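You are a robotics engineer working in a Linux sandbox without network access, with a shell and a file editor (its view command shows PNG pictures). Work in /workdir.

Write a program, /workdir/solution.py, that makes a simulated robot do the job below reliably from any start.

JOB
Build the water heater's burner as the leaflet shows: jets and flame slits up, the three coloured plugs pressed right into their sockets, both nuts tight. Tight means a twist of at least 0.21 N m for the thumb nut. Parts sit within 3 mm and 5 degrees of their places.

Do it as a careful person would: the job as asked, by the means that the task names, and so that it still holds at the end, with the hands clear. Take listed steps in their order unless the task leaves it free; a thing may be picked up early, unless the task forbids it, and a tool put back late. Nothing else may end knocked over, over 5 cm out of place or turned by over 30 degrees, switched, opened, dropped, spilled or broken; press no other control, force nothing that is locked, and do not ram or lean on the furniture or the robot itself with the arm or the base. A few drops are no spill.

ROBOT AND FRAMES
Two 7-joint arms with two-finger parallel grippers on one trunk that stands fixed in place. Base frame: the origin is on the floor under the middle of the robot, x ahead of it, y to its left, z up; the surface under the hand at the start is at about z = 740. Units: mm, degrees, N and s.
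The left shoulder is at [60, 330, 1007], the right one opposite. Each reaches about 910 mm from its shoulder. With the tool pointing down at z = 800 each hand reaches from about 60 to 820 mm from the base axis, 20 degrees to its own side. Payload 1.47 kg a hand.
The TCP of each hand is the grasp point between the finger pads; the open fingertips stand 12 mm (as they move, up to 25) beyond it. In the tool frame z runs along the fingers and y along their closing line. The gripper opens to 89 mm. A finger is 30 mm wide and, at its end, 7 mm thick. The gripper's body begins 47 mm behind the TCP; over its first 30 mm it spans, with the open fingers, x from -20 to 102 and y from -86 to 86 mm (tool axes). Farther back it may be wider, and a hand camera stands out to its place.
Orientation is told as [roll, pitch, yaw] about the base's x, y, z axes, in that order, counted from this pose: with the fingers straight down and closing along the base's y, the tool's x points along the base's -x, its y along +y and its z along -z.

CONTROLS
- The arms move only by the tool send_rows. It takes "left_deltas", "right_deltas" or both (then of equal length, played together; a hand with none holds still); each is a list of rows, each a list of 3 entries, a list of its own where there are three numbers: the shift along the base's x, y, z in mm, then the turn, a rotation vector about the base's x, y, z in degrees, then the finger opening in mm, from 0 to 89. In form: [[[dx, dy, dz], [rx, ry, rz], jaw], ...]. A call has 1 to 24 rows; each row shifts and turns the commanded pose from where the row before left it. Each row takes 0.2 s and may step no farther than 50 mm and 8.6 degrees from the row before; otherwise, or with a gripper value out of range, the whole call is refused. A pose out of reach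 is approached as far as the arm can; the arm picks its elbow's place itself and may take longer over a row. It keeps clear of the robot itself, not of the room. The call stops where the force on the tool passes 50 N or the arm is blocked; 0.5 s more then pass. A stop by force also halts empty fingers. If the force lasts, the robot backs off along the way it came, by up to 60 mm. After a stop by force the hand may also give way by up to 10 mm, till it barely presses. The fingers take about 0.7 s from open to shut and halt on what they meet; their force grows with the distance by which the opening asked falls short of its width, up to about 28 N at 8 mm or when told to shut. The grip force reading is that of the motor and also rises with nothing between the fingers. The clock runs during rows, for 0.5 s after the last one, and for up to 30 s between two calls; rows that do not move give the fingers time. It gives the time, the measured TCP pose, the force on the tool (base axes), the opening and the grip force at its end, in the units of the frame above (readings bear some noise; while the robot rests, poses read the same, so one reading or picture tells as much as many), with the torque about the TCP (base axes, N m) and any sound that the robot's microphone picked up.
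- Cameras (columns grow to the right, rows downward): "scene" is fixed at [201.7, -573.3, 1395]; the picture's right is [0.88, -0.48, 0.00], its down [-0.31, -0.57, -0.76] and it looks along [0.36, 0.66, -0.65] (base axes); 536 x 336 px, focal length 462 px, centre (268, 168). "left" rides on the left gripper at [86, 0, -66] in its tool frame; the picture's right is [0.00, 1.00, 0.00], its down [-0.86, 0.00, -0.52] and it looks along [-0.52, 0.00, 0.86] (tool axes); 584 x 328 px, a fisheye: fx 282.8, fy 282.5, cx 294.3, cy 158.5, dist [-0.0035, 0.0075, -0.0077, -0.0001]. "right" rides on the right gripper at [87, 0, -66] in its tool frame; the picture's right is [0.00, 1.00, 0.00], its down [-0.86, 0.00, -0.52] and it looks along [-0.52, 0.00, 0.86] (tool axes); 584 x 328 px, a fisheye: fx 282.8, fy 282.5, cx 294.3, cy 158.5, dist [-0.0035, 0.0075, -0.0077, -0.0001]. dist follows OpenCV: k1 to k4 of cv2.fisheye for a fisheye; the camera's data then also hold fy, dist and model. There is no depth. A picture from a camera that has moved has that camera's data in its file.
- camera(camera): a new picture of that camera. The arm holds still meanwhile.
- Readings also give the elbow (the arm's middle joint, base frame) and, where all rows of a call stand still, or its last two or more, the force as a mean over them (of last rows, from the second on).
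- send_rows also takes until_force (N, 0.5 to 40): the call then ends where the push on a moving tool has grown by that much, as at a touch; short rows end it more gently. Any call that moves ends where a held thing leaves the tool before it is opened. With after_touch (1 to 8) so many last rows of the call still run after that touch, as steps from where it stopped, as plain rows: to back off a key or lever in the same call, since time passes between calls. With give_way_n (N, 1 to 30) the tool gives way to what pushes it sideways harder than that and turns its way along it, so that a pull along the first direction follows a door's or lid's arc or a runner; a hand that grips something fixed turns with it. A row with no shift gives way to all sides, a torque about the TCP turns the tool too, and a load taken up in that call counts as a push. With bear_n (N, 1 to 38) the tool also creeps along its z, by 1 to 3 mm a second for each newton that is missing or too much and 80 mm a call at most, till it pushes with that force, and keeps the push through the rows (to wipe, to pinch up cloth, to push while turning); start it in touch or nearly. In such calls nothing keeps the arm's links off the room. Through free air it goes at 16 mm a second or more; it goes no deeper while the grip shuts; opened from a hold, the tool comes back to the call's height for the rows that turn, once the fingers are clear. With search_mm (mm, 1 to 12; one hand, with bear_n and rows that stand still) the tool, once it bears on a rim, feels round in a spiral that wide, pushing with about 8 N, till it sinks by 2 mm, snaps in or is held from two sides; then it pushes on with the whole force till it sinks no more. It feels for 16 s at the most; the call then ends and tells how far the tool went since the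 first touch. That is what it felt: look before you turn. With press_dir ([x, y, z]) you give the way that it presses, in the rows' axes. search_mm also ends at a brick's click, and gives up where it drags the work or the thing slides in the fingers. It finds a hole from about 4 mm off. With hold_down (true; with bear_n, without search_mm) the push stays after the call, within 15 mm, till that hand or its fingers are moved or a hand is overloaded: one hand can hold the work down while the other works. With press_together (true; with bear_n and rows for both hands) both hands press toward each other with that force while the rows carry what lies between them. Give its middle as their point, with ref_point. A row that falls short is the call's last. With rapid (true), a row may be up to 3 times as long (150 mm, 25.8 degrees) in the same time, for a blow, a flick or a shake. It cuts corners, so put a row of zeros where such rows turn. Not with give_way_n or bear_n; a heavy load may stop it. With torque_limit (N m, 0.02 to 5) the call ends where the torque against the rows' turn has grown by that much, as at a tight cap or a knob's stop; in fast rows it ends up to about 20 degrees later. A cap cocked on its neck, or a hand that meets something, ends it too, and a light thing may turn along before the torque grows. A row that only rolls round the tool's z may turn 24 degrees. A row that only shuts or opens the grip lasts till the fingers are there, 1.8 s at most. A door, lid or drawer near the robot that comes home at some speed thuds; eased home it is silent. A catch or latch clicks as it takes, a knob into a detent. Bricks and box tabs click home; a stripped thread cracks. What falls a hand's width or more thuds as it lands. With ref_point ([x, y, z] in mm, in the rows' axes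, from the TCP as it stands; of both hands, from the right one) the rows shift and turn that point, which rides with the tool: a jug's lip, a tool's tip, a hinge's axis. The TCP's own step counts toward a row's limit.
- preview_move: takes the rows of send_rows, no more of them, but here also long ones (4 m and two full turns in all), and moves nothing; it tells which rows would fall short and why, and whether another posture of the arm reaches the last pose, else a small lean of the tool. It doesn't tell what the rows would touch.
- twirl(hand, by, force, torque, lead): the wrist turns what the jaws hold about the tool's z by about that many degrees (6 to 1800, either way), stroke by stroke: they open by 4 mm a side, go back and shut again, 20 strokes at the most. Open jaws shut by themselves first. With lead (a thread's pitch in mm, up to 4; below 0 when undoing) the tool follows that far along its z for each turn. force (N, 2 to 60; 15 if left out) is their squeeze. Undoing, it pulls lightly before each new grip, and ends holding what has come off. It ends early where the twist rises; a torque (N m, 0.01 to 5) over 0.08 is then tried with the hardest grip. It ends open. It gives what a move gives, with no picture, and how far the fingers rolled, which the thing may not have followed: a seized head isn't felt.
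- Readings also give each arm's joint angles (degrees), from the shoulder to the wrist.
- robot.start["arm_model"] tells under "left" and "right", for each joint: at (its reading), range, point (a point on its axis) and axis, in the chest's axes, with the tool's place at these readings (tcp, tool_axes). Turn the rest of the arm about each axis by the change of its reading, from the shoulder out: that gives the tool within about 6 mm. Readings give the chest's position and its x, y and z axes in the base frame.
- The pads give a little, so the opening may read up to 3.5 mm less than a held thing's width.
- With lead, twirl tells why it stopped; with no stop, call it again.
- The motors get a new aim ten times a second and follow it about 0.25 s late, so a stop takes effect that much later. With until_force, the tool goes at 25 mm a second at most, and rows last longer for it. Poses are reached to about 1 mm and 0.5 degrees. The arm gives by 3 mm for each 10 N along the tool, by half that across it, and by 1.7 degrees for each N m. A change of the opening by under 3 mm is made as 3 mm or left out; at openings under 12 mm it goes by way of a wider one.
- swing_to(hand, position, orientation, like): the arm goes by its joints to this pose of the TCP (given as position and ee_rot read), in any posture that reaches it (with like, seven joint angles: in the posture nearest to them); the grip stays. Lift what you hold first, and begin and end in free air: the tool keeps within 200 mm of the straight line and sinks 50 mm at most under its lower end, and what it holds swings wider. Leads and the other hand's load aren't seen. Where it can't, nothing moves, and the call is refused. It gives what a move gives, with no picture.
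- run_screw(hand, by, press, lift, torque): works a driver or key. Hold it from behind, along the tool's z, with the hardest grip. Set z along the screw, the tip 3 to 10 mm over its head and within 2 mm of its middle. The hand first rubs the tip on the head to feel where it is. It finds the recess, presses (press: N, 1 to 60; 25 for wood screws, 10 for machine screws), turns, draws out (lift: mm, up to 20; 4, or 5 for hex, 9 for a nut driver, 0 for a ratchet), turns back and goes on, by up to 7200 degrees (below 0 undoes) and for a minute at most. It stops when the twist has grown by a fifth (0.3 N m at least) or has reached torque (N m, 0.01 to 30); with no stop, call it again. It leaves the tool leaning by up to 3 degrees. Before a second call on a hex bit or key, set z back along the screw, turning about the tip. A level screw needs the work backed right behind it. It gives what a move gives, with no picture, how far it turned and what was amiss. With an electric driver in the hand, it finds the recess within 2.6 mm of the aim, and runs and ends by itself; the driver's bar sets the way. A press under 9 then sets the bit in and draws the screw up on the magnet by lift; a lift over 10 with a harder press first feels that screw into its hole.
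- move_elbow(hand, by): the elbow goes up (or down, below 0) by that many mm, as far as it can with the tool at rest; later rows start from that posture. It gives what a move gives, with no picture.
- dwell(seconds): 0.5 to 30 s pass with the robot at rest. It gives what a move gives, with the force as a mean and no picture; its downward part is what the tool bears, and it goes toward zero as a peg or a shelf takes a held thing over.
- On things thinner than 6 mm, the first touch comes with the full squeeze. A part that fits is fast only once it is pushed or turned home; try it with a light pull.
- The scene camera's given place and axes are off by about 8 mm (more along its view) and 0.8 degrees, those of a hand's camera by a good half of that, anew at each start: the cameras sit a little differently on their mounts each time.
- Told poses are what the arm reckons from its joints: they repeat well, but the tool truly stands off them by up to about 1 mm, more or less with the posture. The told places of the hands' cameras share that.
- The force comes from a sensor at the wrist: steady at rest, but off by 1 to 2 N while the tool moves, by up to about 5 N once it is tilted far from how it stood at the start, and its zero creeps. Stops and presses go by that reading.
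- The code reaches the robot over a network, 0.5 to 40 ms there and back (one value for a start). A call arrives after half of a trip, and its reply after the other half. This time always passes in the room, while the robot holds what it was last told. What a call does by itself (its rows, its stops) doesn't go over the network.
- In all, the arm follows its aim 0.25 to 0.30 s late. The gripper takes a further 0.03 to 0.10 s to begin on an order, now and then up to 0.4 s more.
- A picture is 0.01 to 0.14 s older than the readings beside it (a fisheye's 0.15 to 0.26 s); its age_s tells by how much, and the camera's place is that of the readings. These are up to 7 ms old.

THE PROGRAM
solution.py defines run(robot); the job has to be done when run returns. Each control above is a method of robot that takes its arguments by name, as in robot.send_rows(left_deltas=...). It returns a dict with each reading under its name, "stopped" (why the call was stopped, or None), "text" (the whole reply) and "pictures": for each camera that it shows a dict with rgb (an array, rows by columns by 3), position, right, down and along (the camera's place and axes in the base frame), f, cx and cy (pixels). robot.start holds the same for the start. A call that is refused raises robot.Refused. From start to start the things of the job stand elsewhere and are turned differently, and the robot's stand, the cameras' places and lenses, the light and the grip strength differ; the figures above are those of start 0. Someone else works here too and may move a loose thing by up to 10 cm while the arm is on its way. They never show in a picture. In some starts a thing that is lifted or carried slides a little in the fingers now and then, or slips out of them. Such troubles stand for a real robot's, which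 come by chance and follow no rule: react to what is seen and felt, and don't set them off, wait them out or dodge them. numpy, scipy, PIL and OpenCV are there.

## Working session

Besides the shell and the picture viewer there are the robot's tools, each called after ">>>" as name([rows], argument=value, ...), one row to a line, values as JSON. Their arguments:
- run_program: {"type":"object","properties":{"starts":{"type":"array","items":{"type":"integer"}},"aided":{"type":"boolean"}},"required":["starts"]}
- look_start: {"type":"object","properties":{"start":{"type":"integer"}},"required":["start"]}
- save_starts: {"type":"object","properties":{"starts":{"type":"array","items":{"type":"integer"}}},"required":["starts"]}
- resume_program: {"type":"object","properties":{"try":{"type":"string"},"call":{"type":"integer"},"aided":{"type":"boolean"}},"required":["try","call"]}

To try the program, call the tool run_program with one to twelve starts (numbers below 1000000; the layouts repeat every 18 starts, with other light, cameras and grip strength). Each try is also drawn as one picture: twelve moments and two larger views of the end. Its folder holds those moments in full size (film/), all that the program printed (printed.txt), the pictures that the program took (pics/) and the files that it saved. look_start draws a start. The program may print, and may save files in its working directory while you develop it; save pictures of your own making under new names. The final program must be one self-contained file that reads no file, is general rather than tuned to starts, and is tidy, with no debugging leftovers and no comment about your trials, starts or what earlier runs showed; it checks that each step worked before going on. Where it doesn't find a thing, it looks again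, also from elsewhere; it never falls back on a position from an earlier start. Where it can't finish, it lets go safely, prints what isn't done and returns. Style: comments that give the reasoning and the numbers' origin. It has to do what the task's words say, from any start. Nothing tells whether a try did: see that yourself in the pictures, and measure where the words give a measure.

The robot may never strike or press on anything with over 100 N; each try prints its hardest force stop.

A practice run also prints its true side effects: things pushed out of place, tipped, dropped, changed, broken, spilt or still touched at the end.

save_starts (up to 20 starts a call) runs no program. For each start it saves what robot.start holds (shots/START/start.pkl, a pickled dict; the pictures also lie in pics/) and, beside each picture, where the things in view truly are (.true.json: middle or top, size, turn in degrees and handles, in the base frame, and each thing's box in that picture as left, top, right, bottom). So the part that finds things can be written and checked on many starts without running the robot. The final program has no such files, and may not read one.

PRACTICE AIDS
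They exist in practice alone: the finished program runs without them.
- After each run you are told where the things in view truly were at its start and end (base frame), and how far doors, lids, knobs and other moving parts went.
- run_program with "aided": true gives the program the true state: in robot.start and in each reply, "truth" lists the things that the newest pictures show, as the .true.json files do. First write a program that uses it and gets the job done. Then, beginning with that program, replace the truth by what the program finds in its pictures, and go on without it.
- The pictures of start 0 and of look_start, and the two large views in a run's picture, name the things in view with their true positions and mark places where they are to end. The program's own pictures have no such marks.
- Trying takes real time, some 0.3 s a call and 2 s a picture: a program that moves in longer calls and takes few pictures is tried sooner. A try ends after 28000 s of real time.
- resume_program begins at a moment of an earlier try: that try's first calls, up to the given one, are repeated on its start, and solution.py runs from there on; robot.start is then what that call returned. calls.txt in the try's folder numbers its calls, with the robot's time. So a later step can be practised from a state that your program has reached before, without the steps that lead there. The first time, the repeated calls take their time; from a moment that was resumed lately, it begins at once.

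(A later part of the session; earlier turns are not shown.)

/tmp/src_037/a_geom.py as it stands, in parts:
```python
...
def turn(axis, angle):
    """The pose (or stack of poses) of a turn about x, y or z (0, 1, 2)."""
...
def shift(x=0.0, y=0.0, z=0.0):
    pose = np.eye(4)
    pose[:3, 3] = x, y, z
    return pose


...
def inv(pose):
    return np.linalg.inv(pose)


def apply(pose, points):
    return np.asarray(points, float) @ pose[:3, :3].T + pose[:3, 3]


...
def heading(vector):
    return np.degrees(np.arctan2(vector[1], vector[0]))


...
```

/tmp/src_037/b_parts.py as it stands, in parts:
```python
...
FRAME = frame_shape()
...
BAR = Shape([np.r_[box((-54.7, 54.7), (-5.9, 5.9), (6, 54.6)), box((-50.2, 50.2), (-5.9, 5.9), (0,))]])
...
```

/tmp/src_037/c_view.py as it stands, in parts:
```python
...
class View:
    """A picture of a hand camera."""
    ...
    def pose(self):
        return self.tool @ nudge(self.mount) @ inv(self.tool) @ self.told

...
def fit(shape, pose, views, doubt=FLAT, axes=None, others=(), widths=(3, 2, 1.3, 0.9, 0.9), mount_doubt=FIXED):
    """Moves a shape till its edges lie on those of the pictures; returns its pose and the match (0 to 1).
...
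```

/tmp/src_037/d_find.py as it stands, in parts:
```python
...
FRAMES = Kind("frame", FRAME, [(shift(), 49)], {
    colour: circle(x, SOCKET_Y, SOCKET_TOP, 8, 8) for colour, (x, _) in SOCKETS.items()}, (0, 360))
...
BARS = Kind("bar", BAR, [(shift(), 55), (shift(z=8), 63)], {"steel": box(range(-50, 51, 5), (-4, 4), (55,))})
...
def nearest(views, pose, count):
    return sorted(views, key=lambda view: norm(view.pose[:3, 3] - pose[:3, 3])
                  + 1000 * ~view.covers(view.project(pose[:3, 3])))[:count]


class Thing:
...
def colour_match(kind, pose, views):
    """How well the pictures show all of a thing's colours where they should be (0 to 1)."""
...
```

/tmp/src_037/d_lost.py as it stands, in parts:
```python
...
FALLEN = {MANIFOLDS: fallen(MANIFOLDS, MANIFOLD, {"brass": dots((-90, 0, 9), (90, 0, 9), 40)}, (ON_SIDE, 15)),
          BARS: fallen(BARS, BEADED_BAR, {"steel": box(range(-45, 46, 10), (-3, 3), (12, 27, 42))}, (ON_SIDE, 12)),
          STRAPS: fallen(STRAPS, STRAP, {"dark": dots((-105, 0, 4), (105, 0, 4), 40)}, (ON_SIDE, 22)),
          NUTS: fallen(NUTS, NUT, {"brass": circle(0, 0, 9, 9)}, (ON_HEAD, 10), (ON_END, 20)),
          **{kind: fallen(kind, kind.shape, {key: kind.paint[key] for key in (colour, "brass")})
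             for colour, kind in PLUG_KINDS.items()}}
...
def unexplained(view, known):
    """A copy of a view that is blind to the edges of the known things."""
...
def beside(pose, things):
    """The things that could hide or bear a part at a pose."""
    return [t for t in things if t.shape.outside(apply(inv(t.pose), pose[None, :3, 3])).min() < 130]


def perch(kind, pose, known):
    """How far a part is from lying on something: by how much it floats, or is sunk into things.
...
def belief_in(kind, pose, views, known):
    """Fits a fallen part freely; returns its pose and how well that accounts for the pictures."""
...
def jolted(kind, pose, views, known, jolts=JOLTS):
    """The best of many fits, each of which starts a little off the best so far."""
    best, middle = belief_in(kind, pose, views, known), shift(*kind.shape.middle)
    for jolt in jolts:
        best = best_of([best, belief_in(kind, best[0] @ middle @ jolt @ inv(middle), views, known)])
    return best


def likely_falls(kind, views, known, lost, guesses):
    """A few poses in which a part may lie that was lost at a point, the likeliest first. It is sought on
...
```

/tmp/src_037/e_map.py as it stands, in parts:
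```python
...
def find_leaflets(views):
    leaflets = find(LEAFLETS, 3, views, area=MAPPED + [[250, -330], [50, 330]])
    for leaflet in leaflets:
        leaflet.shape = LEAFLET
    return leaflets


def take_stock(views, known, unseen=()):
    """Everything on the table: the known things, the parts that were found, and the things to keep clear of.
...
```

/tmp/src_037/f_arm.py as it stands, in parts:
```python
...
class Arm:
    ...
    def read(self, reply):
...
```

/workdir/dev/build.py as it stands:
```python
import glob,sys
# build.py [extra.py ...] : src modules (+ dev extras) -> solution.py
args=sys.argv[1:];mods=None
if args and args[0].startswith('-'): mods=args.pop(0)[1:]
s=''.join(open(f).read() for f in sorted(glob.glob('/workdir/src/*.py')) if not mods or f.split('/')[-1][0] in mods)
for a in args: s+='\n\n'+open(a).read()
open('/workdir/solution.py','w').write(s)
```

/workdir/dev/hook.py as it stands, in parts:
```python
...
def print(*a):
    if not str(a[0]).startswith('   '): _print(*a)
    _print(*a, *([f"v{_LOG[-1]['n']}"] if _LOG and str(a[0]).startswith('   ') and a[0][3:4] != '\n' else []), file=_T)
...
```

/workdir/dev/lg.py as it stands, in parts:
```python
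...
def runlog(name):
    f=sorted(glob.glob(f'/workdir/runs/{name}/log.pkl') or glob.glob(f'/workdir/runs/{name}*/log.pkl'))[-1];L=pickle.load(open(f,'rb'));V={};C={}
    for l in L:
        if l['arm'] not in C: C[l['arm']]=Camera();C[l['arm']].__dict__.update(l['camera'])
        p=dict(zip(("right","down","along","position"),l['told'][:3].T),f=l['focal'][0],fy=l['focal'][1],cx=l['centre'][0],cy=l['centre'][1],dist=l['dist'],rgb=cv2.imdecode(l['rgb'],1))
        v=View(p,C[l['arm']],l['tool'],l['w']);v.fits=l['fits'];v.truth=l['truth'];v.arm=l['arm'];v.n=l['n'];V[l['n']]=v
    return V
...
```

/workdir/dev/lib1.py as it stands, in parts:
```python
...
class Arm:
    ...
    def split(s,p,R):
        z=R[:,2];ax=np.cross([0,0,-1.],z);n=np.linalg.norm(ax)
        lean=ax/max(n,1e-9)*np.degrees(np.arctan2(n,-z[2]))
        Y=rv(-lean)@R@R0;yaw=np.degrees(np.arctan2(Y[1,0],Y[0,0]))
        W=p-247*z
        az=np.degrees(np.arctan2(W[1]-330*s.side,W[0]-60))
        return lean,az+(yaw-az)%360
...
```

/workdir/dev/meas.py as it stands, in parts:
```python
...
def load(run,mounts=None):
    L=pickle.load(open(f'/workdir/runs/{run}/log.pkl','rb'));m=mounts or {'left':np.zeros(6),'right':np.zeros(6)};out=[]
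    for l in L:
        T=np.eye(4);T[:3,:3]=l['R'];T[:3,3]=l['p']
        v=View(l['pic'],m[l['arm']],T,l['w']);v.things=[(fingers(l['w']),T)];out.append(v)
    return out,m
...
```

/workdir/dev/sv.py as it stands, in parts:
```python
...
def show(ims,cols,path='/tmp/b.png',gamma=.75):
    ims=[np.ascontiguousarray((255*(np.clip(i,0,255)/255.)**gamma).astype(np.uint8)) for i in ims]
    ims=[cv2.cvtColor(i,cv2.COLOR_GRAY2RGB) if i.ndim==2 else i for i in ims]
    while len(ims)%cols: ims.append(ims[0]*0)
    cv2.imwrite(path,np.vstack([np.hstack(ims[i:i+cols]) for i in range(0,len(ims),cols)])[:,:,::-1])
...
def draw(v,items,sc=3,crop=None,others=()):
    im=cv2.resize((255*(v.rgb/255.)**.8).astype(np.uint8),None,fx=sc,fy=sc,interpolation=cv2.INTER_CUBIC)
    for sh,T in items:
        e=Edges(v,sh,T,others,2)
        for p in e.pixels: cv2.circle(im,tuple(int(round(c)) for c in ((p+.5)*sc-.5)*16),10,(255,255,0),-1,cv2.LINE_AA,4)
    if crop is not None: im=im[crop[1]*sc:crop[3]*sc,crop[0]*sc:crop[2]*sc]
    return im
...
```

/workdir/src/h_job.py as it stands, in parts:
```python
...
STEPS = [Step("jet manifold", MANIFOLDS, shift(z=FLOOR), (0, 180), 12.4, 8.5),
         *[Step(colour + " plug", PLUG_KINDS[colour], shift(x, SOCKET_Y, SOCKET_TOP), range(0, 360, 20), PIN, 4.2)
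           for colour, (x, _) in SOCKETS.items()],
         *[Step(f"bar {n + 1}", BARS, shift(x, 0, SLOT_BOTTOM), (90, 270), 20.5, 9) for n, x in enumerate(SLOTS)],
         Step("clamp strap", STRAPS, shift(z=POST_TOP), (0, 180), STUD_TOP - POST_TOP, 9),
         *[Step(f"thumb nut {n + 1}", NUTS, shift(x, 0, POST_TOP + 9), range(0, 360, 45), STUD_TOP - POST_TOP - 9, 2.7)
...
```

View /workdir/runs/043_start3024/film.png

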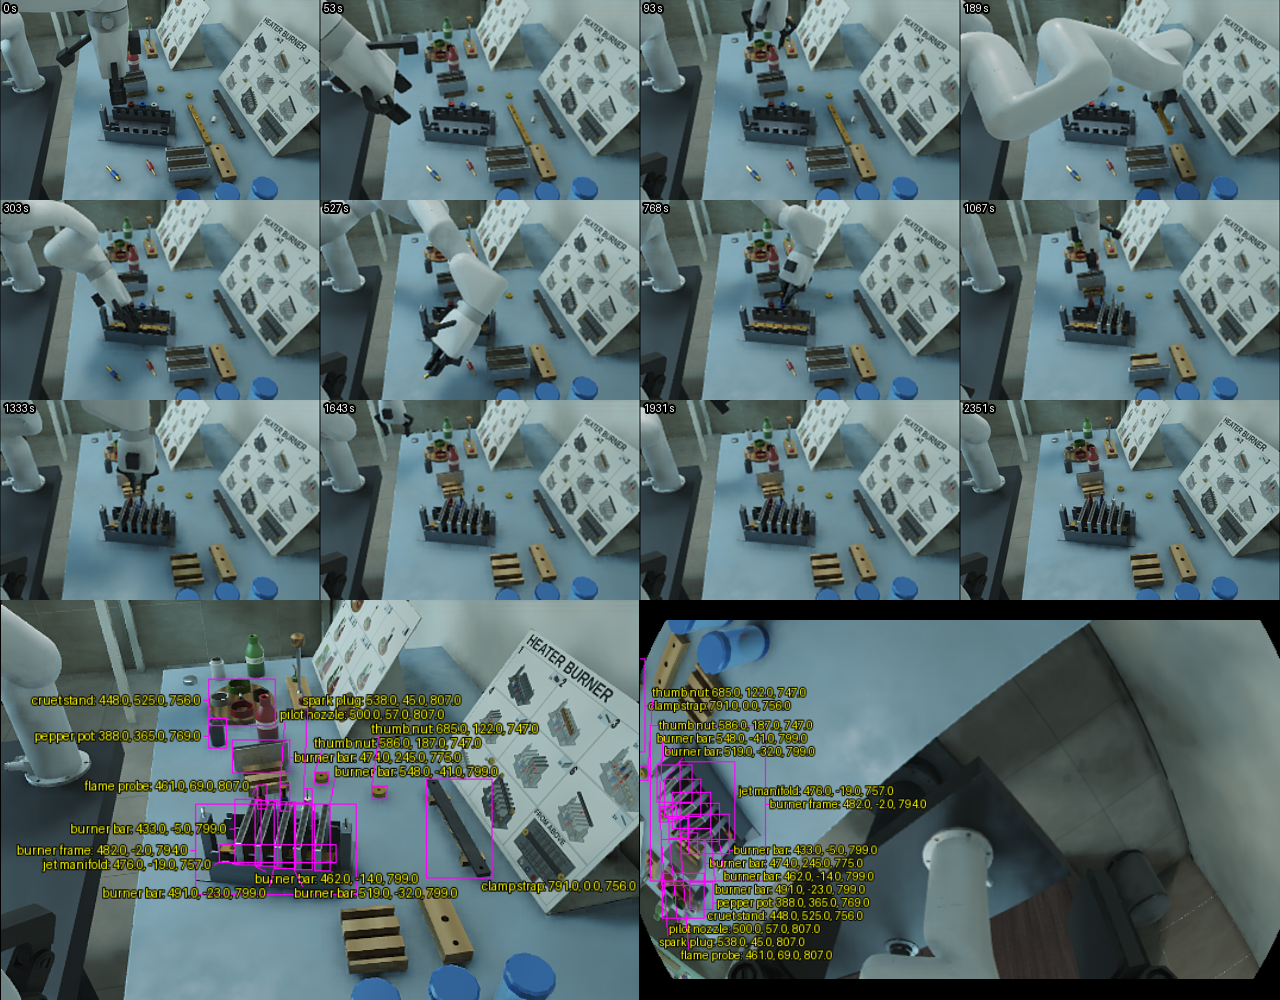

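```bash
cd /workdir; ls runs/043_start3024 runs/043_start3024/film; ls runs/043_start3024/pics | wc -l; grep -n "left the tool" runs/043_start3024/calls.txt | cut -c1-250; head -5 runs/043_start3024/calls.txt | cut -c1-300; cat dev/hook.py; cat dev/lg.py; cat dev/picof.py dev/mont.py
```

```text
runs/043_start3024:
calls.txt
film
film.png
pics
printed.txt
solution.py

runs/043_start3024/film:
00_0s.png
01_53s.png
02_93s.png
03_189s.png
04_303s.png
05_527s.png
06_768s.png
07_1067s.png
08_1333s.png
09_1643s.png
10_1931s.png
11_2351s.png
638
1 1.0 s send_rows
2 6.3 s send_rows
3 8.5 s send_rows
4 9.3 s send_rows
5 14.7 s send_rows
import pickle, time as _time
np.set_printoptions(precision=1, suppress=True, linewidth=200)
_LOG = []; NEEDED = {FRAMES: 1, **PARTS}
_run, _fit = run, fit
class _Robot:
    def __init__(s, r): s.r, s.start, s.n, s.job = r, r.start, 0, None; s.Refused = r.Refused
    def __getattr__(s, name):
        f = getattr(s.r, name)
        def call(**k):
            r = f(**k); s.n += 1
            if name == 'camera':
                s.truth = r.get('truth')
            else:
                a = k.get('hand') or ('left' if 'left_deltas' in k else 'right')
                o = {x: y for x, y in k.items() if 'deltas' not in x}
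                rows = k.get(a + '_deltas', [])
                d = np.sum([x[0] for x in rows], 0) if rows else ''
                _T.write(f"  #{s.n} {a[0]} {name[:5]} n{len(rows)} d{d} j{rows[-1][2] if rows else ''} {o} -> p{np.array(r[a+'_position'])} F{np.array(r[a+'_ft_force'])} T{np.array(r[a+'_ft_torque']).round(2).tolist()} w{r[a+'_grip_width']} {(r['stopped'] or '').split('hand): ')[-1][:75]}{' q%s' % np.array(r[a+'_joint angles']).astype(int) if len(rows) > 14 or not rows else ''}\n")
                ex = [l for l in r['text'].split('\n') if not l.startswith(('left_', 'right_', 't:', 'chest', 'picture')) and 'joints allow' not in l and not l.startswith(('stops so far', 'stopped in'))]
                if ex: _T.write('      ' + ' | '.join(ex)[:600] + '\n')
            return r
        return call
_T = open('trace.txt', 'w', buffering=1)
_print = print
def print(*a):
    if not str(a[0]).startswith('   '): _print(*a)
    _print(*a, *([f"v{_LOG[-1]['n']}"] if _LOG and str(a[0]).startswith('   ') and a[0][3:4] != '\n' else []), file=_T)
_look = Arm.look
def _look2(self):
    v = _look(self); v.n = self.robot.n
    v.pic = None
    if self.held is not None and self.robot.truth:
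        tr = self.robot.truth; tr = tr['things'] if isinstance(tr, dict) else tr
        c = apply(self.tool @ self.held, [0, 0, 0])
        ts = [t for t in tr if t['name'].split()[-1] in ('bar', 'nut', 'strap', 'manifold', 'plug', 'nozzle') or t['name'] == 'flame probe']
        if ts:
            t = min(ts, key=lambda t: norm(np.array(t['centre']) - c - [0, 0, 15]))
            _T.write(f"  tru {t['name']} in tool {apply(inv(self.tool), t['centre'])} size {t.get('size')}\n")
    _LOG.append(dict(n=v.n, arm=self.name, rgb=v.rgb, told=v.told, focal=v.focal, centre=v.centre, dist=v.dist, tool=v.tool, w=v.opening, camera=v.camera.__dict__, truth=self.robot.truth, fits=[]))
    return v
Arm.look = _look2
def _name(shape):
    return next((k.name for k in NEEDED if k.shape is shape), None)
def fit(shape, pose, views, *a, **k):
    p, m = _fit(shape, pose, views, *a, **k)
    import sys
    who = sys._getframe(1).f_code.co_name
    if who == 'inspect':
        f = _LOG[-1]['fits']
        if not f or f[0][4] < m: f[:] = [(who, _name(shape), pose, p, m)]
    elif who not in ('find', '<listcomp>', '<genexpr>', 'look_closely', 'pick', 'belief_in'):
        d = inv(pose) @ p
        if who != 'check_load': _T.write(f"  fit {who} {_name(shape)} v{[v.n for v in views]} match {m:.2f} moved {(p-pose)[:3,3]} rot {rotvec(d)} at {p[:3,3]}\n")
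        for l in _LOG:
            if l['n'] == views[0].n: l['fits'].append((who, _name(shape), pose, p, m))
    return p, m
_lc = look_closely
def look_closely(thing, views, *a):
    p, m = _lc(thing, views, *a); _LOG[-1]['fits'].append(('pick', thing.kind.name, thing.pose, p, m)); return p, m
def run(robot):
    t0 = _time.time()
    try: _run(_Robot(robot))
    except Exception as e:
        import traceback; print(repr(e), [f'{f.name}:{f.lineno}' for f in traceback.extract_tb(e.__traceback__)][2:])
    finally:
        for l in _LOG: l['rgb'] = cv2.imencode('.png', l['rgb'])[1]
        pickle.dump(_LOG, open('log.pkl', 'wb')); print('real s', round(_time.time() - t0))
_jolted = jolted
def jolted(kind, pose, *a):
    import sys
    r = _jolted(kind, pose, *a); f = sys._getframe(1)
    if f.f_code.co_name == 'seek':
        _LOG[-1]['fits'].append(('seek', kind.name, pose, r[0], r[1]))
        _LOG[-1]['known'] = [(t.kind.name, t.pose) for t in f.f_locals['known']]
    return r
exec(open('/workdir/dev/sv.py').read());exec(src('a','b','c','d','e','f','g','h'))
NEEDED={FRAMES:1,**PARTS};SH={k.name:k.shape for k in NEEDED}
def runlog(name):
    f=sorted(glob.glob(f'/workdir/runs/{name}/log.pkl') or glob.glob(f'/workdir/runs/{name}*/log.pkl'))[-1];L=pickle.load(open(f,'rb'));V={};C={}
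    for l in L:
        if l['arm'] not in C: C[l['arm']]=Camera();C[l['arm']].__dict__.update(l['camera'])
        p=dict(zip(("right","down","along","position"),l['told'][:3].T),f=l['focal'][0],fy=l['focal'][1],cx=l['centre'][0],cy=l['centre'][1],dist=l['dist'],rgb=cv2.imdecode(l['rgb'],1))
        v=View(p,C[l['arm']],l['tool'],l['w']);v.fits=l['fits'];v.truth=l['truth'];v.arm=l['arm'];v.n=l['n'];V[l['n']]=v
    return V
def pic(v,sc=2,crop=None,fits=True):
    it=[(SH[n],p) for who,n,p0,p,m in v.fits if n and fits]
    im=draw(v,it,sc,crop);cv2.putText(im,str(v.n),(5,20),0,.6,(255,0,255),2);return im
if __name__=='__main__' and len(sys.argv)>2 and sys.argv[0].endswith('lg.py'):
    V=runlog(sys.argv[1]);ids=[int(i) for i in sys.argv[2:]];n=len(ids)
    show([pic(V[i],3 if n==1 else 2 if n<5 else 1,(92,0,492,328) if 1<n<5 else None) for i in ids],1 if n==1 else 2 if n<5 else 3,gamma=1)
import sys,glob,os
run=sys.argv[1]
calls=[int(l.split()[0]) for l in open(run+'/calls.txt') if l.split()[3]=='camera']
pics=sorted((p for p in glob.glob(run+'/pics/*.png') if not os.path.basename(p).startswith('000')),key=lambda p:int(os.path.basename(p).split('_')[0]))
m=dict(zip(calls,pics))
print(' '.join(m[int(n)] for n in sys.argv[2:]))
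import sys
from PIL import Image, ImageDraw
out=sys.argv[1];cols=int(sys.argv[2]);sc=float(sys.argv[3]);fs=sys.argv[4:]
ims=[Image.open(f).convert('RGB') for f in fs]
w=int(max(i.size[0] for i in ims)*sc);h=int(max(i.size[1] for i in ims)*sc)
M=Image.new('RGB',(w*cols,h*((len(ims)+cols-1)//cols)))
for k,i in enumerate(ims):
    j=i.resize((int(i.size[0]*sc),int(i.size[1]*sc)),Image.LANCZOS)
    ImageDraw.Draw(j).text((3,3),'/'.join(fs[k].split('/')[-3:]).replace('pics/',''),fill=(255,255,0))
    M.paste(j,((k%cols)*w,(k//cols)*h))
M.save(out)
```

```bash
cd /workdir && python3 dev/build.py dev/hook.py && wc -l solution.py
```

```text
2018 solution.py
```

>>> run_program(starts=[3024,3022,3018,3020], aided=true)

```text
start 3024: the program ran to its end; ended at 1566 s after 797 calls; force stops 0; side effects: none; picture: runs/044_start3024/film.png
truly, at the start (base frame, mm): burner frame middle [482.0, -1.0, 794.0], turned 163.0 degrees; jet manifold middle [677.0, -31.0, 753.0], turned -87.0 degrees; burner bar middle [474.0, 246.0, 775.0], turned -86.0 degrees; burner bar middle [476.0, 212.0, 775.0], turned -86.0 degrees; burner bar middle [479.0, 179.0, 775.0], turned -86.0 degrees; burner bar middle [593.0, -170.0, 775.0], turned -94.0 degrees; burner bar middle [591.0, -204.0, 775.0], turned -94.0 degrees; burner bar middle [588.0, -238.0, 775.0], turned -94.0 degrees; clamp strap middle [791.0, 0.0, 756.0], turned -90.0 degrees; thumb nut middle [586.0, 187.0, 747.0], turned -3.0 degrees; thumb nut middle [685.0, 122.0, 747.0], turned -138.0 degrees; pilot nozzle middle [386.0, -179.0, 747.0], turned 122.0 degrees; spark plug middle [732.0, -26.0, 747.0], turned 60.0 degrees; flame probe middle [493.0, -178.0, 747.0], turned -73.0 degrees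; slotted block middle [476.0, 212.0, 751.0], turned -86.0 degrees; vinegar bottle middle [498.0, 360.0, 793.0], turned -90.0 degrees
truly, at the end (base frame, mm): burner frame middle [481.0, -2.0, 794.0], turned 163.0 degrees; jet manifold middle [477.0, -19.0, 757.0], turned -17.0 degrees; burner bar middle [404.0, 4.0, 799.0], turned 163.0 degrees; burner bar middle [462.0, -14.0, 799.0], turned 163.0 degrees; burner bar middle [519.0, -31.0, 799.0], turned 163.0 degrees; burner bar middle [548.0, -41.0, 799.0], turned -17.0 degrees; burner bar middle [490.0, -23.0, 799.0], turned -17.0 degrees; burner bar middle [433.0, -6.0, 799.0], turned -17.0 degrees; clamp strap middle [476.0, -18.0, 832.0], turned -17.0 degrees; thumb nut middle [368.0, 14.0, 843.0], turned -86.0 degrees; thumb nut middle [584.0, -52.0, 843.0], turned -95.0 degrees; pilot nozzle middle [499.0, 57.0, 807.0], turned 141.0 degrees; spark plug middle [538.0, 45.0, 807.0], turned 144.0 degrees; flame probe middle [461.0, 69.0, 807.0], turned 156.0 degrees; pepper pot middle [388.0, 365.0, 769.0], turned 90.0 degrees; cruet stand middle [448.0, 525.0, 756.0], turned -90.0 degrees
jet manifold: the part is not where it was
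jet manifold: the part did not come up (stopped in row 11 (right hand): the held thing left the tool; the commanded pose is now the measured one)
The burner is built.
real s 1408

start 3022: the program ran to its end; ended at 1533 s after 833 calls; force stops 0; side effects: none; picture: runs/044_start3022/film.png
truly, at the start (base frame, mm): burner frame middle [555.0, -50.0, 794.0], turned -90.0 degrees; jet manifold middle [680.0, -45.0, 753.0], turned -99.0 degrees; burner bar middle [521.0, 179.0, 775.0], turned -95.0 degrees; burner bar middle [518.0, 145.0, 775.0], turned -95.0 degrees; burner bar middle [515.0, 111.0, 775.0], turned -95.0 degrees; burner bar middle [533.0, -224.0, 775.0], turned -90.0 degrees; burner bar middle [533.0, -258.0, 775.0], turned -90.0 degrees; burner bar middle [533.0, -292.0, 775.0], turned -90.0 degrees; clamp strap middle [758.0, -29.0, 756.0], turned -92.0 degrees; thumb nut middle [749.0, 129.0, 747.0], turned 80.0 degrees; thumb nut middle [696.0, 98.0, 747.0], turned 111.0 degrees; pilot nozzle middle [400.0, -276.0, 747.0], turned 84.0 degrees; spark plug middle [628.0, -324.0, 747.0], turned 122.0 degrees; flame probe middle [721.0, -214.0, 747.0], turned 102.0 degrees; slotted block middle [518.0, 145.0, 751.0], turned -95.0 degrees; vinegar bottle middle [448.0, 310.0, 793.0], turned -90.0 degrees
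truly, at the end (base frame, mm): burner frame middle [553.0, -49.0, 794.0], turned -90.0 degrees; jet manifold middle [570.0, -49.0, 757.0], turned 90.0 degrees; burner bar middle [570.0, -34.0, 799.0], turned -90.0 degrees; burner bar middle [570.0, -4.0, 799.0], turned -90.0 degrees; burner bar middle [570.0, 26.0, 799.0], turned -90.0 degrees; burner bar middle [570.0, -64.0, 799.0], turned -89.0 degrees; burner bar middle [570.0, -94.0, 799.0], turned -90.0 degrees; burner bar middle [570.0, -124.0, 799.0], turned -90.0 degrees; clamp strap middle [569.0, -50.0, 832.0], turned -90.0 degrees; thumb nut middle [571.0, -162.0, 843.0], turned -139.0 degrees; thumb nut middle [570.0, 64.0, 843.0], turned -5.0 degrees; pilot nozzle middle [491.0, -50.0, 807.0], turned 152.0 degrees; spark plug middle [491.0, -10.0, 807.0], turned 165.0 degrees; flame probe middle [492.0, -90.0, 807.0], turned 156.0 degrees; cruet handle middle [543.0, 475.0, 826.0], turned 90.0 degrees; cruet stand middle [398.0, 475.0, 756.0], turned -90.0 degrees
thumb nut 2: the fingers did not close on the part
The burner is built.
real s 1285

start 3018: the program ran to its end; ended at 1817 s after 962 calls; force stops 0; side effects: none; picture: runs/044_start3018/film.png
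truly, at the start (base frame, mm): burner frame middle [555.0, 50.0, 794.0], turned -90.0 degrees; jet manifold middle [682.0, 54.0, 753.0], turned -89.0 degrees; burner bar middle [539.0, 297.0, 775.0], turned -101.0 degrees; burner bar middle [532.0, 263.0, 775.0], turned -101.0 degrees; burner bar middle [526.0, 230.0, 775.0], turned -101.0 degrees; burner bar middle [527.0, -116.0, 775.0], turned -96.0 degrees; burner bar middle [523.0, -150.0, 775.0], turned -96.0 degrees; burner bar middle [520.0, -184.0, 775.0], turned -96.0 degrees; clamp strap middle [739.0, 72.0, 756.0], turned -88.0 degrees; thumb nut middle [710.0, 290.0, 747.0], turned -73.0 degrees; thumb nut middle [637.0, 264.0, 747.0], turned 80.0 degrees; pilot nozzle middle [384.0, -27.0, 747.0], turned -46.0 degrees; spark plug middle [757.0, -92.0, 748.0], turned 159.0 degrees; flame probe middle [714.0, -210.0, 747.0], turned 31.0 degrees; slotted block middle [523.0, -150.0, 751.0], turned -96.0 degrees; filter housing middle [503.0, -300.0, 793.0], turned 90.0 degrees
truly, at the end (base frame, mm): burner frame middle [554.0, 50.0, 794.0], turned -90.0 degrees; jet manifold middle [572.0, 50.0, 757.0], turned 90.0 degrees; burner bar middle [571.0, -24.0, 799.0], turned -90.0 degrees; burner bar middle [572.0, 5.0, 799.0], turned -90.0 degrees; burner bar middle [572.0, 35.0, 799.0], turned -90.0 degrees; burner bar middle [572.0, 125.0, 799.0], turned -90.0 degrees; burner bar middle [572.0, 95.0, 799.0], turned -91.0 degrees; burner bar middle [572.0, 65.0, 799.0], turned -90.0 degrees; clamp strap middle [572.0, 51.0, 832.0], turned 90.0 degrees; thumb nut middle [571.0, -63.0, 843.0], turned -96.0 degrees; thumb nut middle [573.0, 163.0, 843.0], turned -40.0 degrees; pilot nozzle middle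 [493.0, 51.0, 807.0], turned -101.0 degrees; spark plug middle [493.0, 91.0, 807.0], turned 140.0 degrees; flame probe middle [493.0, 11.0, 807.0], turned -93.0 degrees; pepper pot middle [338.0, 415.0, 769.0], turned 90.0 degrees; cruet handle middle [543.0, 575.0, 826.0], turned 90.0 degrees
thumb nut 2: the part did not come up (stopped in row 9 (left hand): the held thing left the tool; the commanded pose is now the measured one)
thumb nut 2: the hand was stopped on its way (stopped in row 9 (left hand): the held thing left the tool; the commanded pose is now the measured one)
The burner is built.
real s 1539

start 3020: the program ran to its end; ended at 1477 s after 713 calls; force stops 0; side effects: none; picture: runs/044_start3020/film.png
truly, at the start (base frame, mm): burner frame middle [555.0, -50.0, 794.0], turned -90.0 degrees; jet manifold middle [673.0, -49.0, 753.0], turned -94.0 degrees; burner bar middle [415.0, 189.0, 775.0], turned -105.0 degrees; burner bar middle [406.0, 156.0, 775.0], turned -105.0 degrees; burner bar middle [398.0, 123.0, 775.0], turned -105.0 degrees; burner bar middle [532.0, -262.0, 775.0], turned -74.0 degrees; burner bar middle [541.0, -295.0, 775.0], turned -74.0 degrees; burner bar middle [551.0, -327.0, 775.0], turned -74.0 degrees; clamp strap middle [741.0, 2.0, 756.0], turned -89.0 degrees; thumb nut middle [512.0, 204.0, 747.0], turned 85.0 degrees; thumb nut middle [602.0, 116.0, 747.0], turned 104.0 degrees; pilot nozzle middle [370.0, -54.0, 747.0], turned -122.0 degrees; spark plug middle [705.0, -239.0, 747.0], turned 62.0 degrees; flame probe middle [390.0, -276.0, 747.0], turned 125.0 degrees; filter housing middle [503.0, -400.0, 793.0], turned 90.0 degrees; slotted block middle [406.0, 156.0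, 751.0], turned -105.0 degrees
truly, at the end (base frame, mm): burner frame middle [552.0, -51.0, 794.0], turned -91.0 degrees; jet manifold middle [569.0, -52.0, 757.0], turned -91.0 degrees; burner bar middle [570.0, -36.0, 799.0], turned -90.0 degrees; burner bar middle [570.0, -7.0, 799.0], turned 89.0 degrees; burner bar middle [570.0, 23.0, 799.0], turned -91.0 degrees; burner bar middle [569.0, -67.0, 799.0], turned -91.0 degrees; burner bar middle [569.0, -96.0, 799.0], turned -91.0 degrees; burner bar middle [569.0, -126.0, 799.0], turned -91.0 degrees; clamp strap middle [570.0, -51.0, 832.0], turned -90.0 degrees; thumb nut middle [568.0, -164.0, 843.0], turned 55.0 degrees; thumb nut middle [571.0, 62.0, 843.0], turned -103.0 degrees; pilot nozzle middle [491.0, -50.0, 807.0], turned 180.0 degrees; spark plug middle [491.0, -10.0, 807.0], turned 150.0 degrees; flame probe middle [490.0, -90.0, 808.0], turned 144.0 degrees; cruet handle middle [543.0, 475.0, 826.0], turned 90.0 degrees; cruet stand middle [398.0, 475.0, 756.0], turned -90.0 degrees
jet manifold: the part did not come up (stopped in row 10 (right hand): the held thing left the tool; the commanded pose is now the measured one)
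The burner is built.
real s 1269
```

```bash
cd /workdir && cat dev/mk_resume.py; cat dev/state.py | head -60; ls runs/043_start3024/pics | tail -5; cat runs/043_start3024/pics/$(ls runs/043_start3024/pics | tail -2 | head -1); echo; python3 - <<'E'
import json,glob,os,numpy as np
run='runs/043_start3024'
L=[l.split() for l in open(run+'/calls.txt')]
calls=[(int(l[0]),l[1]) for l in L if l[3]=='camera']
pics=sorted((p for p in glob.glob(run+'/pics/*.json') if not os.path.basename(p).startswith('000')),key=lambda p:int(os.path.basename(p).split('_')[0]))
print(len(calls),len(pics))
out=[]
for (n,t),p in zip(calls,pics):
    j=json.load(open(p))
    if n>780 and abs(j['position'][2]-1150)>3: print(n,t,os.path.basename(p),np.round(j['position']))
E
```

```text
# mk_resume.py RUN:call:nbuilt[:x,y,z] ... -> /tmp/x_resume.py (state of the job at these moments, for resume_program)
exec(open('/workdir/dev/state.py').read())
S={}
for a in sys.argv[1:]:
    run,call,nb,*lost=a.split(':');call=int(call);V=runlog(run)
    F=[p for n in sorted(V) if n<=call for who,nm,p0,p,m in V[n].fits if nm=='frame'][-1]
    t=float(open(glob.glob(f'/workdir/runs/{run}/calls.txt')[0]).read().split(f'\n{call} ')[1].split()[0])
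    S[t]=dict(F=F.tolist(),nb=int(nb),lost=lost and [float(x) for x in lost[0].split(',')],cam={v.arm:(v.mount.tolist(),v.camera.table.tolist()) for v in V.values()})
open('/tmp/x_resume.py','w').write('_S = '+repr(S)+'''
_install = Job.install
def _begin(self):
    t = self.arms[1].robot.start['t']; s = _S[min(_S, key=lambda k: abs(k - t))]
    for arm in self.arms.values():
        arm.camera.mount[:] = s['cam'][arm.name][0]; arm.camera.table = np.array(s['cam'][arm.name][1]); arm.grip(OPEN)
        arm.go(above(arm.tool))
    self.frame = Thing(FRAME, np.array(s['F']), FRAMES); self.set_frame(self.frame.pose); self.things = [self.frame]; self.surveys = 1
    for step in STEPS[:s['nb']]:
        th = Thing(step.kind.shape, self.frame.pose @ step.places[0], step.kind); th.handled = True
        self.built[th], self.done[step] = step.places[0], th; self.things.append(th)
    self.free_hands(); self.survey()
    if s['lost']:
        def once(self, step):
            Job.install = _install
            self.part = Thing(step.kind.shape, shift(*s['lost']), step.kind); self.part.handled = True
            raise Mishap('resumed')
        Job.install = once
Job.begin = _begin
''')
exec(open('/workdir/dev/lg.py').read().split("if __name__")[0])
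import re
def state(run,n_end,nbuilt):
    V=runlog(run);far=[V[n] for n in sorted(V) if n<=n_end][-18:]
    F=[p for n in sorted(V) if n<=n_end for who,nm,p0,p,m in V[n].fits if nm=='frame'][-1];F=shift(*F[:2,3],TABLE)@turn(2,heading(F[:,0]))
    known=find_leaflets(far)+[Thing(FRAME,F,FRAMES)]+[Thing(s.kind.shape,F@s.places[0],s.kind) for s in STEPS[:nbuilt]]
    return V,far,F,known
992_right.png
995_right.json
995_right.png
998_right.json
998_right.png
{"position": [561.4, -171.0, 1150.5], "right": [0.002, -1.0, -0.0053], "down": [-1.0, -0.002, 0.0084], "along": [-0.0084, 0.0053, -1.0], "f": 282.8, "cx": 294.3, "cy": 158.5, "fy": 282.5, "dist": [-0.0035, 0.0075, -0.0077, -0.0001], "model": "fisheye", "age_s": 0.187}
316 316
782 1337.0 836_left.json [462.  77. 954.]
794 1354.4 848_left.json [408.  93. 998.]
797 1356.2 851_left.json [460.  77. 952.]
803 1372.3 857_left.json [564. 196. 977.]
806 1374.1 860_left.json [560. 250. 931.]
873 1479.9 929_left.json [353. 165. 944.]
876 1483.9 932_left.json [554. 123. 942.]
879 1488.0 935_left.json [ 596.  327. 1003.]
882 1492.0 938_left.json [394. 368. 974.]
887 1505.4 943_left.json [318. 514. 942.]
891 1514.9 947_left.json [360. 249. 941.]
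897 1548.0 953_left.json [339. 290. 965.]
957 1644.0 1015_left.json [301. 561. 948.]
961 1652.6 1019_left.json [396. 410. 982.]
1021 1776.6 1080_left.json [ 265.  349. 1013.]
1024 1778.6 1083_left.json [317. 349. 950.]
1084 1876.0 1144_left.json [386. 363. 943.]
1088 1887.8 1148_left.json [253. 388. 941.]
1094 1901.7 1154_left.json [395. 554. 970.]
1097 1905.7 1157_left.json [237. 691. 942.]
1157 2023.6 1218_left.json [396. 432. 978.]
1162 2036.5 1224_left.json [107. 487. 948.]
1174 2062.1 1236_left.json [393. 394. 980.]
1178 2069.6 1240_left.json [384. 336. 950.]
1183 2096.7 1245_left.json [267. 488. 969.]
1186 2098.5 1248_left.json [296. 487. 916.]
1246 2195.8 1309_left.json [260. 344. 994.]
1249 2197.9 1312_left.json [309. 342. 930.]
1309 2300.2 1373_left.json [373. 302. 942.]
1315 2314.7 1379_left.json [395. 513. 972.]
1318 2318.7 1382_left.json [249. 662. 942.]
1322 2346.2 1386_left.json [339. 291. 966.]
```

```bash
cd /workdir && P=runs/043_start3024/pics; python3 dev/mont.py /tmp/b.png 3 0.8 $P/860_left.png $P/929_left.png $P/932_left.png $P/935_left.png $P/938_left.png $P/943_left.png $P/947_left.png $P/953_left.png $P/1015_left.png $P/1019_left.png $P/1080_left.png $P/1083_left.png; sed -n 803,830p runs/043_start3024/calls.txt | tr '\n' ';'; cat dev/sv.py
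```

```text
803 1372.3 s camera;804 1373.3 s send_rows;805 1374.0 s send_rows;806 1374.1 s camera;807 1375.1 s send_rows;808 1377.9 s send_rows;809 1379.5 s send_rows;810 1380.8 s send_rows;811 1382.0 s send_rows;812 1384.7 s send_rows;813 1387.3 s send_rows;814 1390.3 s send_rows;815 1391.1 s send_rows;816 1391.2 s camera;817 1392.7 s send_rows;818 1393.5 s send_rows;819 1393.6 s camera;820 1395.2 s send_rows;821 1395.9 s send_rows;822 1396.0 s camera;823 1397.6 s send_rows;824 1398.3 s send_rows;825 1398.4 s camera;826 1400.0 s send_rows;827 1400.7 s send_rows;828 1400.8 s camera;829 1402.4 s send_rows;830 1403.1 s send_rows;import numpy as np
import pickle,glob,json,sys,time
def src(*names):
    return ''.join(open(f).read() for f in sorted(glob.glob('/workdir/src/*.py')) if not names or f.split('/')[-1][0] in names)
def survey(s):
    f=[g for g in sorted(glob.glob(f'/workdir/runs/0*_start{s}/log.pkl')) if g.split('/')[-2][:3] in('008','011','012')][0]
    L=pickle.load(open(f,'rb'));m={'left':Camera(),'right':Camera()};V=[];T={}
    for l in L:
        v=View(l['pic'],m[l['arm']],l['tool'],l['w']);v.arm=l['arm'];V.append(v)
        tr=l['truth'];tr=tr['things'] if isinstance(tr,dict) else tr
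        for t in tr: T[(t['name'],tuple(t['centre']))]=t
    for c in ('scene','left','right'):
        for t in json.load(open(f'/workdir/shots/{s}/pics/000_{c}.true.json'))['things']: T[(t['name'],tuple(t['centre']))]=t
    return V,m,list(T.values())
def show(ims,cols,path='/tmp/b.png',gamma=.75):
    ims=[np.ascontiguousarray((255*(np.clip(i,0,255)/255.)**gamma).astype(np.uint8)) for i in ims]
    ims=[cv2.cvtColor(i,cv2.COLOR_GRAY2RGB) if i.ndim==2 else i for i in ims]
    while len(ims)%cols: ims.append(ims[0]*0)
    cv2.imwrite(path,np.vstack([np.hstack(ims[i:i+cols]) for i in range(0,len(ims),cols)])[:,:,::-1])
def truth_pose(t):
    x,y,z=t['centre'];n=t['name'];P=shift(x,y,740)@turn(2,t['yaw'])
    if n=='burner frame': return P@shift(0,19)
    if n=='burner bar': return P@turn(2,90)@shift(z=8)
    if n=='clamp strap': return P@shift(z=12)
    if 'leaflet' in n: return P@shift(0,-96.5)
    if n in NAMES: return P@shift(-15,0,7.3)@turn(1,90)
    return P
NAMES={'spark plug':'white','pilot nozzle':'blue','flame probe':'red'}
def shape_of(t):
    n=t['name']
    return PLUGS[NAMES[n]] if n in NAMES else {'burner frame':FRAME,'burner bar':BAR,'clamp strap':STRAP,'thumb nut':NUT,'jet manifold':MANIFOLD}.get(n)
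def draw(v,items,sc=3,crop=None,others=()):
    im=cv2.resize((255*(v.rgb/255.)**.8).astype(np.uint8),None,fx=sc,fy=sc,interpolation=cv2.INTER_CUBIC)
    for sh,T in items:
        e=Edges(v,sh,T,others,2)
        for p in e.pixels: cv2.circle(im,tuple(int(round(c)) for c in ((p+.5)*sc-.5)*16),10,(255,255,0),-1,cv2.LINE_AA,4)
    if crop is not None: im=im[crop[1]*sc:crop[3]*sc,crop[0]*sc:crop[2]*sc]
    return im
np.set_printoptions(precision=2,suppress=True,linewidth=200)
def fit_dims(build,P,cases,widths=(3,2,1.5,1,1,.8),fixed=()):
    """cases: list of (view,pose,others)"""
    from scipy.spatial import cKDTree
    names=[k for k in P if k not in fixed]
    for w in widths:
        sh=build(P);D=[]
        for k in names:
            Q=dict(P);Q[k]+=0.02;s2=build(Q);d,i=cKDTree(s2.points).query(sh.points)
            D.append(np.where((d<0.1)[:,None],s2.points[i]-sh.points,0)/0.02)
        D=np.stack(D,-1);J=[];r=[];t=[]
        for v,pose,oth in cases:
            e=Edges(v,sh,pose,oth,w)
            J.append(np.einsum('ni,nik->nk',e.by_pose[:,:3],D[e.index]));r.append(e.offset);t.append(e.trust*e.weight)
        J,r,t=map(np.concatenate,(J,r,t));x=np.zeros(len(names))
        for it in range(8):
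            W=t/(1+((r-J@x)/(0.5*w))**2);x=np.linalg.solve(J.T@(J*W[:,None])+np.eye(len(x)),J.T@(W*r))
        for k,d in zip(names,x): P[k]+=d
    print({k:round(float(v),2) for k,v in P.items()},'med',np.median(abs(r[t>.3])).round(2))
    return P
def calibrated(s):
    V,m,T=survey(s);cal=pickle.load(open('/workdir/dev/cal.pkl','rb'))
    for a in m: m[a].mount[:]=cal[s,a][0]
    for v in V: v.free=v.clear_of_fingers()
    balance_camera(V[:9]);balance_camera(V[9:18])
    return V,m,T,cal[s,'right'][1]
def dump_things(things,path):
    pickle.dump([(t.kind.name if t.kind else None,t.shape.solids,t.pose,getattr(t,'belief',0)) for t in things],open(path,'wb'))
def load_things(s):
    K={k.name:k for k in [FRAMES,*PARTS,LEAFLETS,BLOCKS,HOUSINGS]}
    K.update({k+' plug':K[k] for k in SOCKETS})
    return [Thing(K[n].shape if n and n!='leaflet' else Shape(so,step=200.),p,K.get(n)) for n,so,p,b in pickle.load(open(f'/workdir/dev/map{s}.pkl','rb'))]
def plan_pic(things,sc=.62,extra=()):
    im=np.full((int(760*sc),int(1300*sc),3),255,np.uint8)
    px=lambda p:np.c_[(650-p[:,1])*sc,(1010-p[:,0])*sc].round().astype(np.int32)
    S=sorted([(apply(t.pose,so),t.kind) for t in things for so in t.shape.solids],key=lambda a:a[0][:,2].max())
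    for p,k in S:
        c=cv2.applyColorMap(np.uint8([[min(255,(p[:,2].max()-740)*255/200)]]),cv2.COLORMAP_TURBO)[0,0,::-1].tolist()
        cv2.fillConvexPoly(im,cv2.convexHull(px(p)),c)
        if k: cv2.polylines(im,[cv2.convexHull(px(p))],True,(0,0,0))
    for p,c in extra: cv2.polylines(im,[cv2.convexHull(px(p))],True,c)
    return im
```

View /tmp/b.png

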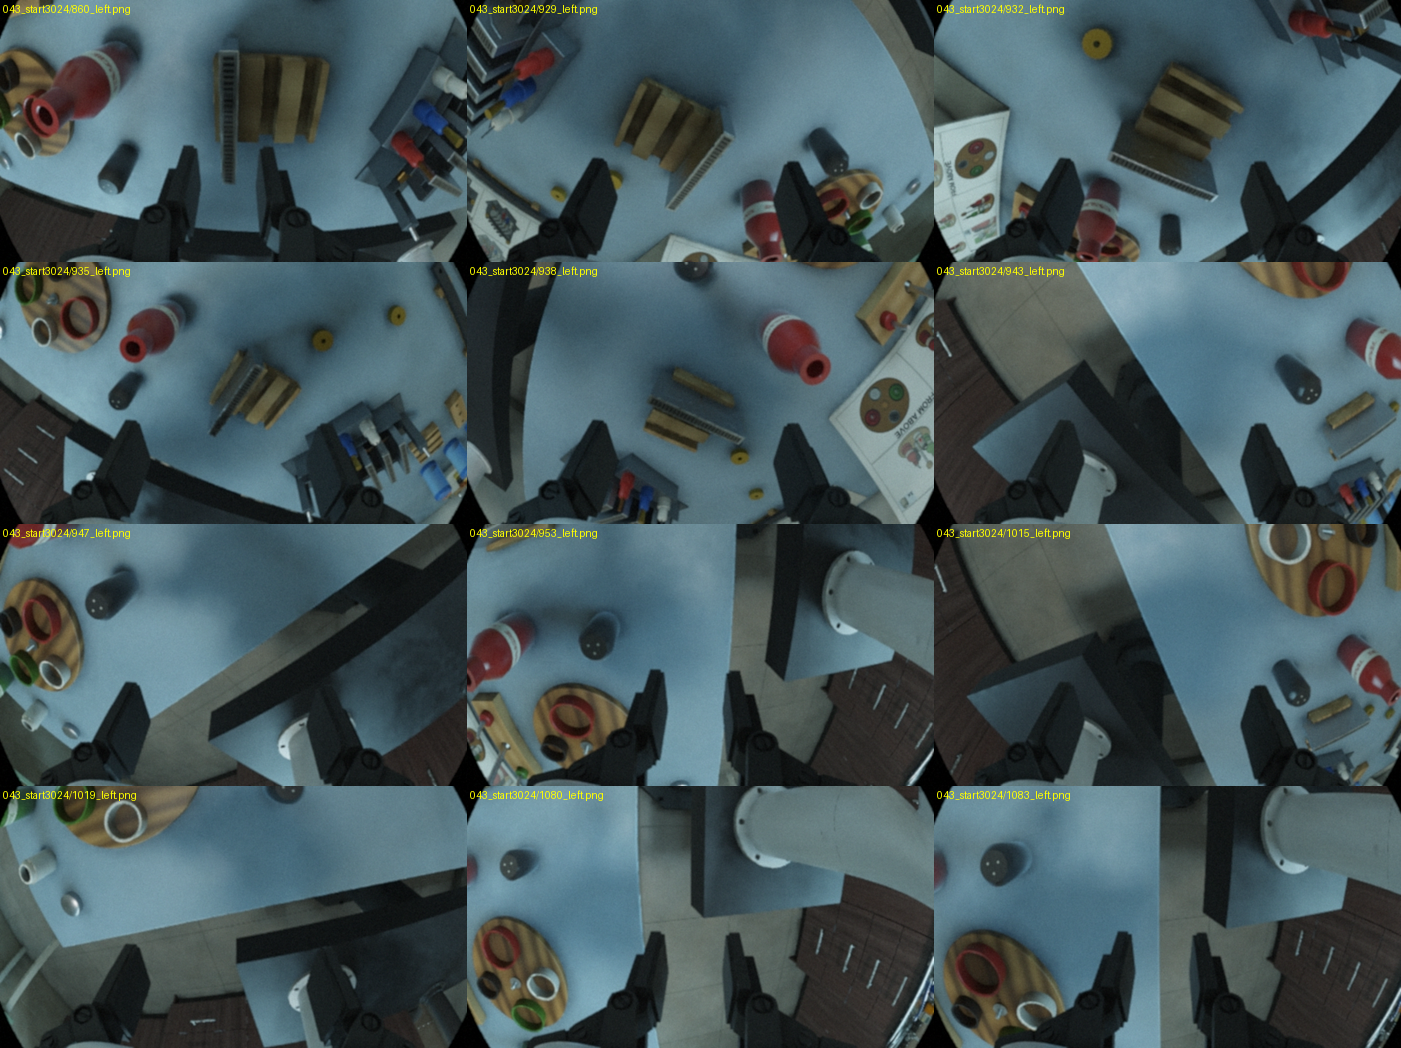

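```bash
cd /workdir && cat > dev/raw.py <<'E'
# Views of a run without a log, with the calibration of another run of the same start
exec(open('/workdir/dev/lg.py').read().split("if __name__")[0])
import os
def rawlog(run,like):
    W=runlog(like);ref={v.arm:v for v in W.values()};run='/workdir/runs/'+run
    calls=[int(l.split()[0]) for l in open(run+'/calls.txt') if l.split()[3]=='camera']
    pics=sorted((p for p in glob.glob(run+'/pics/*.png') if not os.path.basename(p).startswith('000')),key=lambda p:int(os.path.basename(p).split('_')[0]))
    V={}
    for n,p in zip(calls,pics):
        arm=p.split('_')[-1][:-4];j=json.load(open(p[:-4]+'.json'));j['rgb']=cv2.imread(p)[:,:,::-1].copy();r=ref[arm]
        told=np.eye(4);told[:3]=np.array([j[k] for k in ("right","down","along","position")]).T
        v=View(j,r.camera,told@inv(r.told)@r.tool,88.7);v.arm=arm;v.n=n;v.fits=[];V[n]=v
    return V
E
cat > /tmp/t1.py <<'E'
exec(open('/workdir/dev/raw.py').read())
V=rawlog('043_start3024','044_start3024')
def far(a): return [V[n] for n in sorted(V) if n>=a and abs(V[n].told[2,3]-1150)<3][:18]
views=far(816);print([v.n for v in views])
F=shift(482,-2,740)@turn(2,163)@shift(0,19)
F,m=fit(FRAME,F,nearest(views,F,5));print(F[:3,3],m)
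frame=Thing(FRAME,F,FRAMES)
built=[Thing(s.kind.shape,F@s.places[0],s.kind) for s in STEPS[:9]]
things=take_stock(views,[*find_leaflets(views),frame,*built])
for t in things[12:]: print(t.kind and t.kind.name,t.pose[:3,3],heading(t.pose[:,0]).round())
doubt=[t for t in things if t.kind is BARS and t not in built]
known=[t for t in things if t.kind and t not in doubt]
kind=FALLEN[BARS];lost=shift(474,245,752)@turn(2,4)
poses=likely_falls(kind,views,known,apply(lost,BAR.middle),[t.pose for t in doubt]+[lost,F@STEPS[9].places[0]])
for p in poses: print(apply(p,BAR.middle),p[2,:3],belief_in(kind,p,[unexplained(v,known) for v in nearest(views,p,6)],beside(p,known))[1])
for p,ns in zip(poses,[(873,876,879,882),(887,891)]):
    near=beside(p,known);vs=[unexplained(v,near) for v in [V[n] for n in ns]+nearest(views,p,2)]
    s=jolted(kind,p,vs,near);print('close',apply(s[0],BAR.middle),s[0][2,:3],s[1],[t.kind.name for t in near])
    k=BARS if s[0][2,2]>.9 else kind
    print(' match',fit(k.shape,s[0],vs,(4,4,4,6,6,6),shift(*apply(s[0],BAR.middle)),near,(1.5,1))[1],'col',colour_match(k,s[0],vs),'perch',perch(k,s[0],near))
    pickle.dump((s[0]),open(f'/tmp/p{ns[0]}.pkl','wb'))
    show([draw(v,[(k.shape,s[0])],1) for v in vs],3,f'/tmp/c{ns[0]}.png')
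E
export OPENBLAS_NUM_THREADS=1; python3 /tmp/t1.py
```

```text
[816, 819, 822, 825, 828, 831, 834, 837, 840, 844, 847, 850, 853, 856, 859, 862, 865, 868]
[476.26 -18.9  740.  ] 0.3623366615446323
bar [433.32  -5.47 771.6 ] -107.0
housing [ 734.71 -351.31  740.  ] 1.0
housing [ 644.57 -350.98  740.  ] 1.0
housing [ 553.64 -350.56  740.  ] 1.0
strap [791.7   -0.53 752.  ] 90.0
nut [685.57 120.78 740.  ] 0.0
nut [586.11 186.8  740.  ] -0.0
bar [474.62 246.88 740.  ] 4.0
block [ 699.52 -200.83  740.  ] 90.0
rack [ 592.38 -205.07  740.  ] 86.0
rack [476.38 212.29 740.  ] 94.0
None [791.7   -0.53 740.  ] 90.0
None [0. 0. 0.] 0.0
[472.71 244.19 775.83] [-0.   -0.07  1.  ] 0.21161635917487248
[247.89 381.31 765.96] [0.   0.23 0.97] 0.27920252782685456
[248.3  356.51 767.85] [ 0.02 -0.23  0.97] 0.27822430475959053
[248.17 403.06 766.79] [0.02 0.23 0.97] 0.2665320407842049
close [473.97 244.86 773.52] [0.   0.01 1.  ] 0.31902769746978515 ['nut', 'rack']
 match 0.4423427294742464 col 0.7290886150134268 perch 3.722756981171093
close [249.15 380.27 769.9 ] [-0.03  0.2   0.98] 0.23884769841011658 []
 match 0.3513427921367672 col 0.7323318418836998 perch 0.3132760297438608
```

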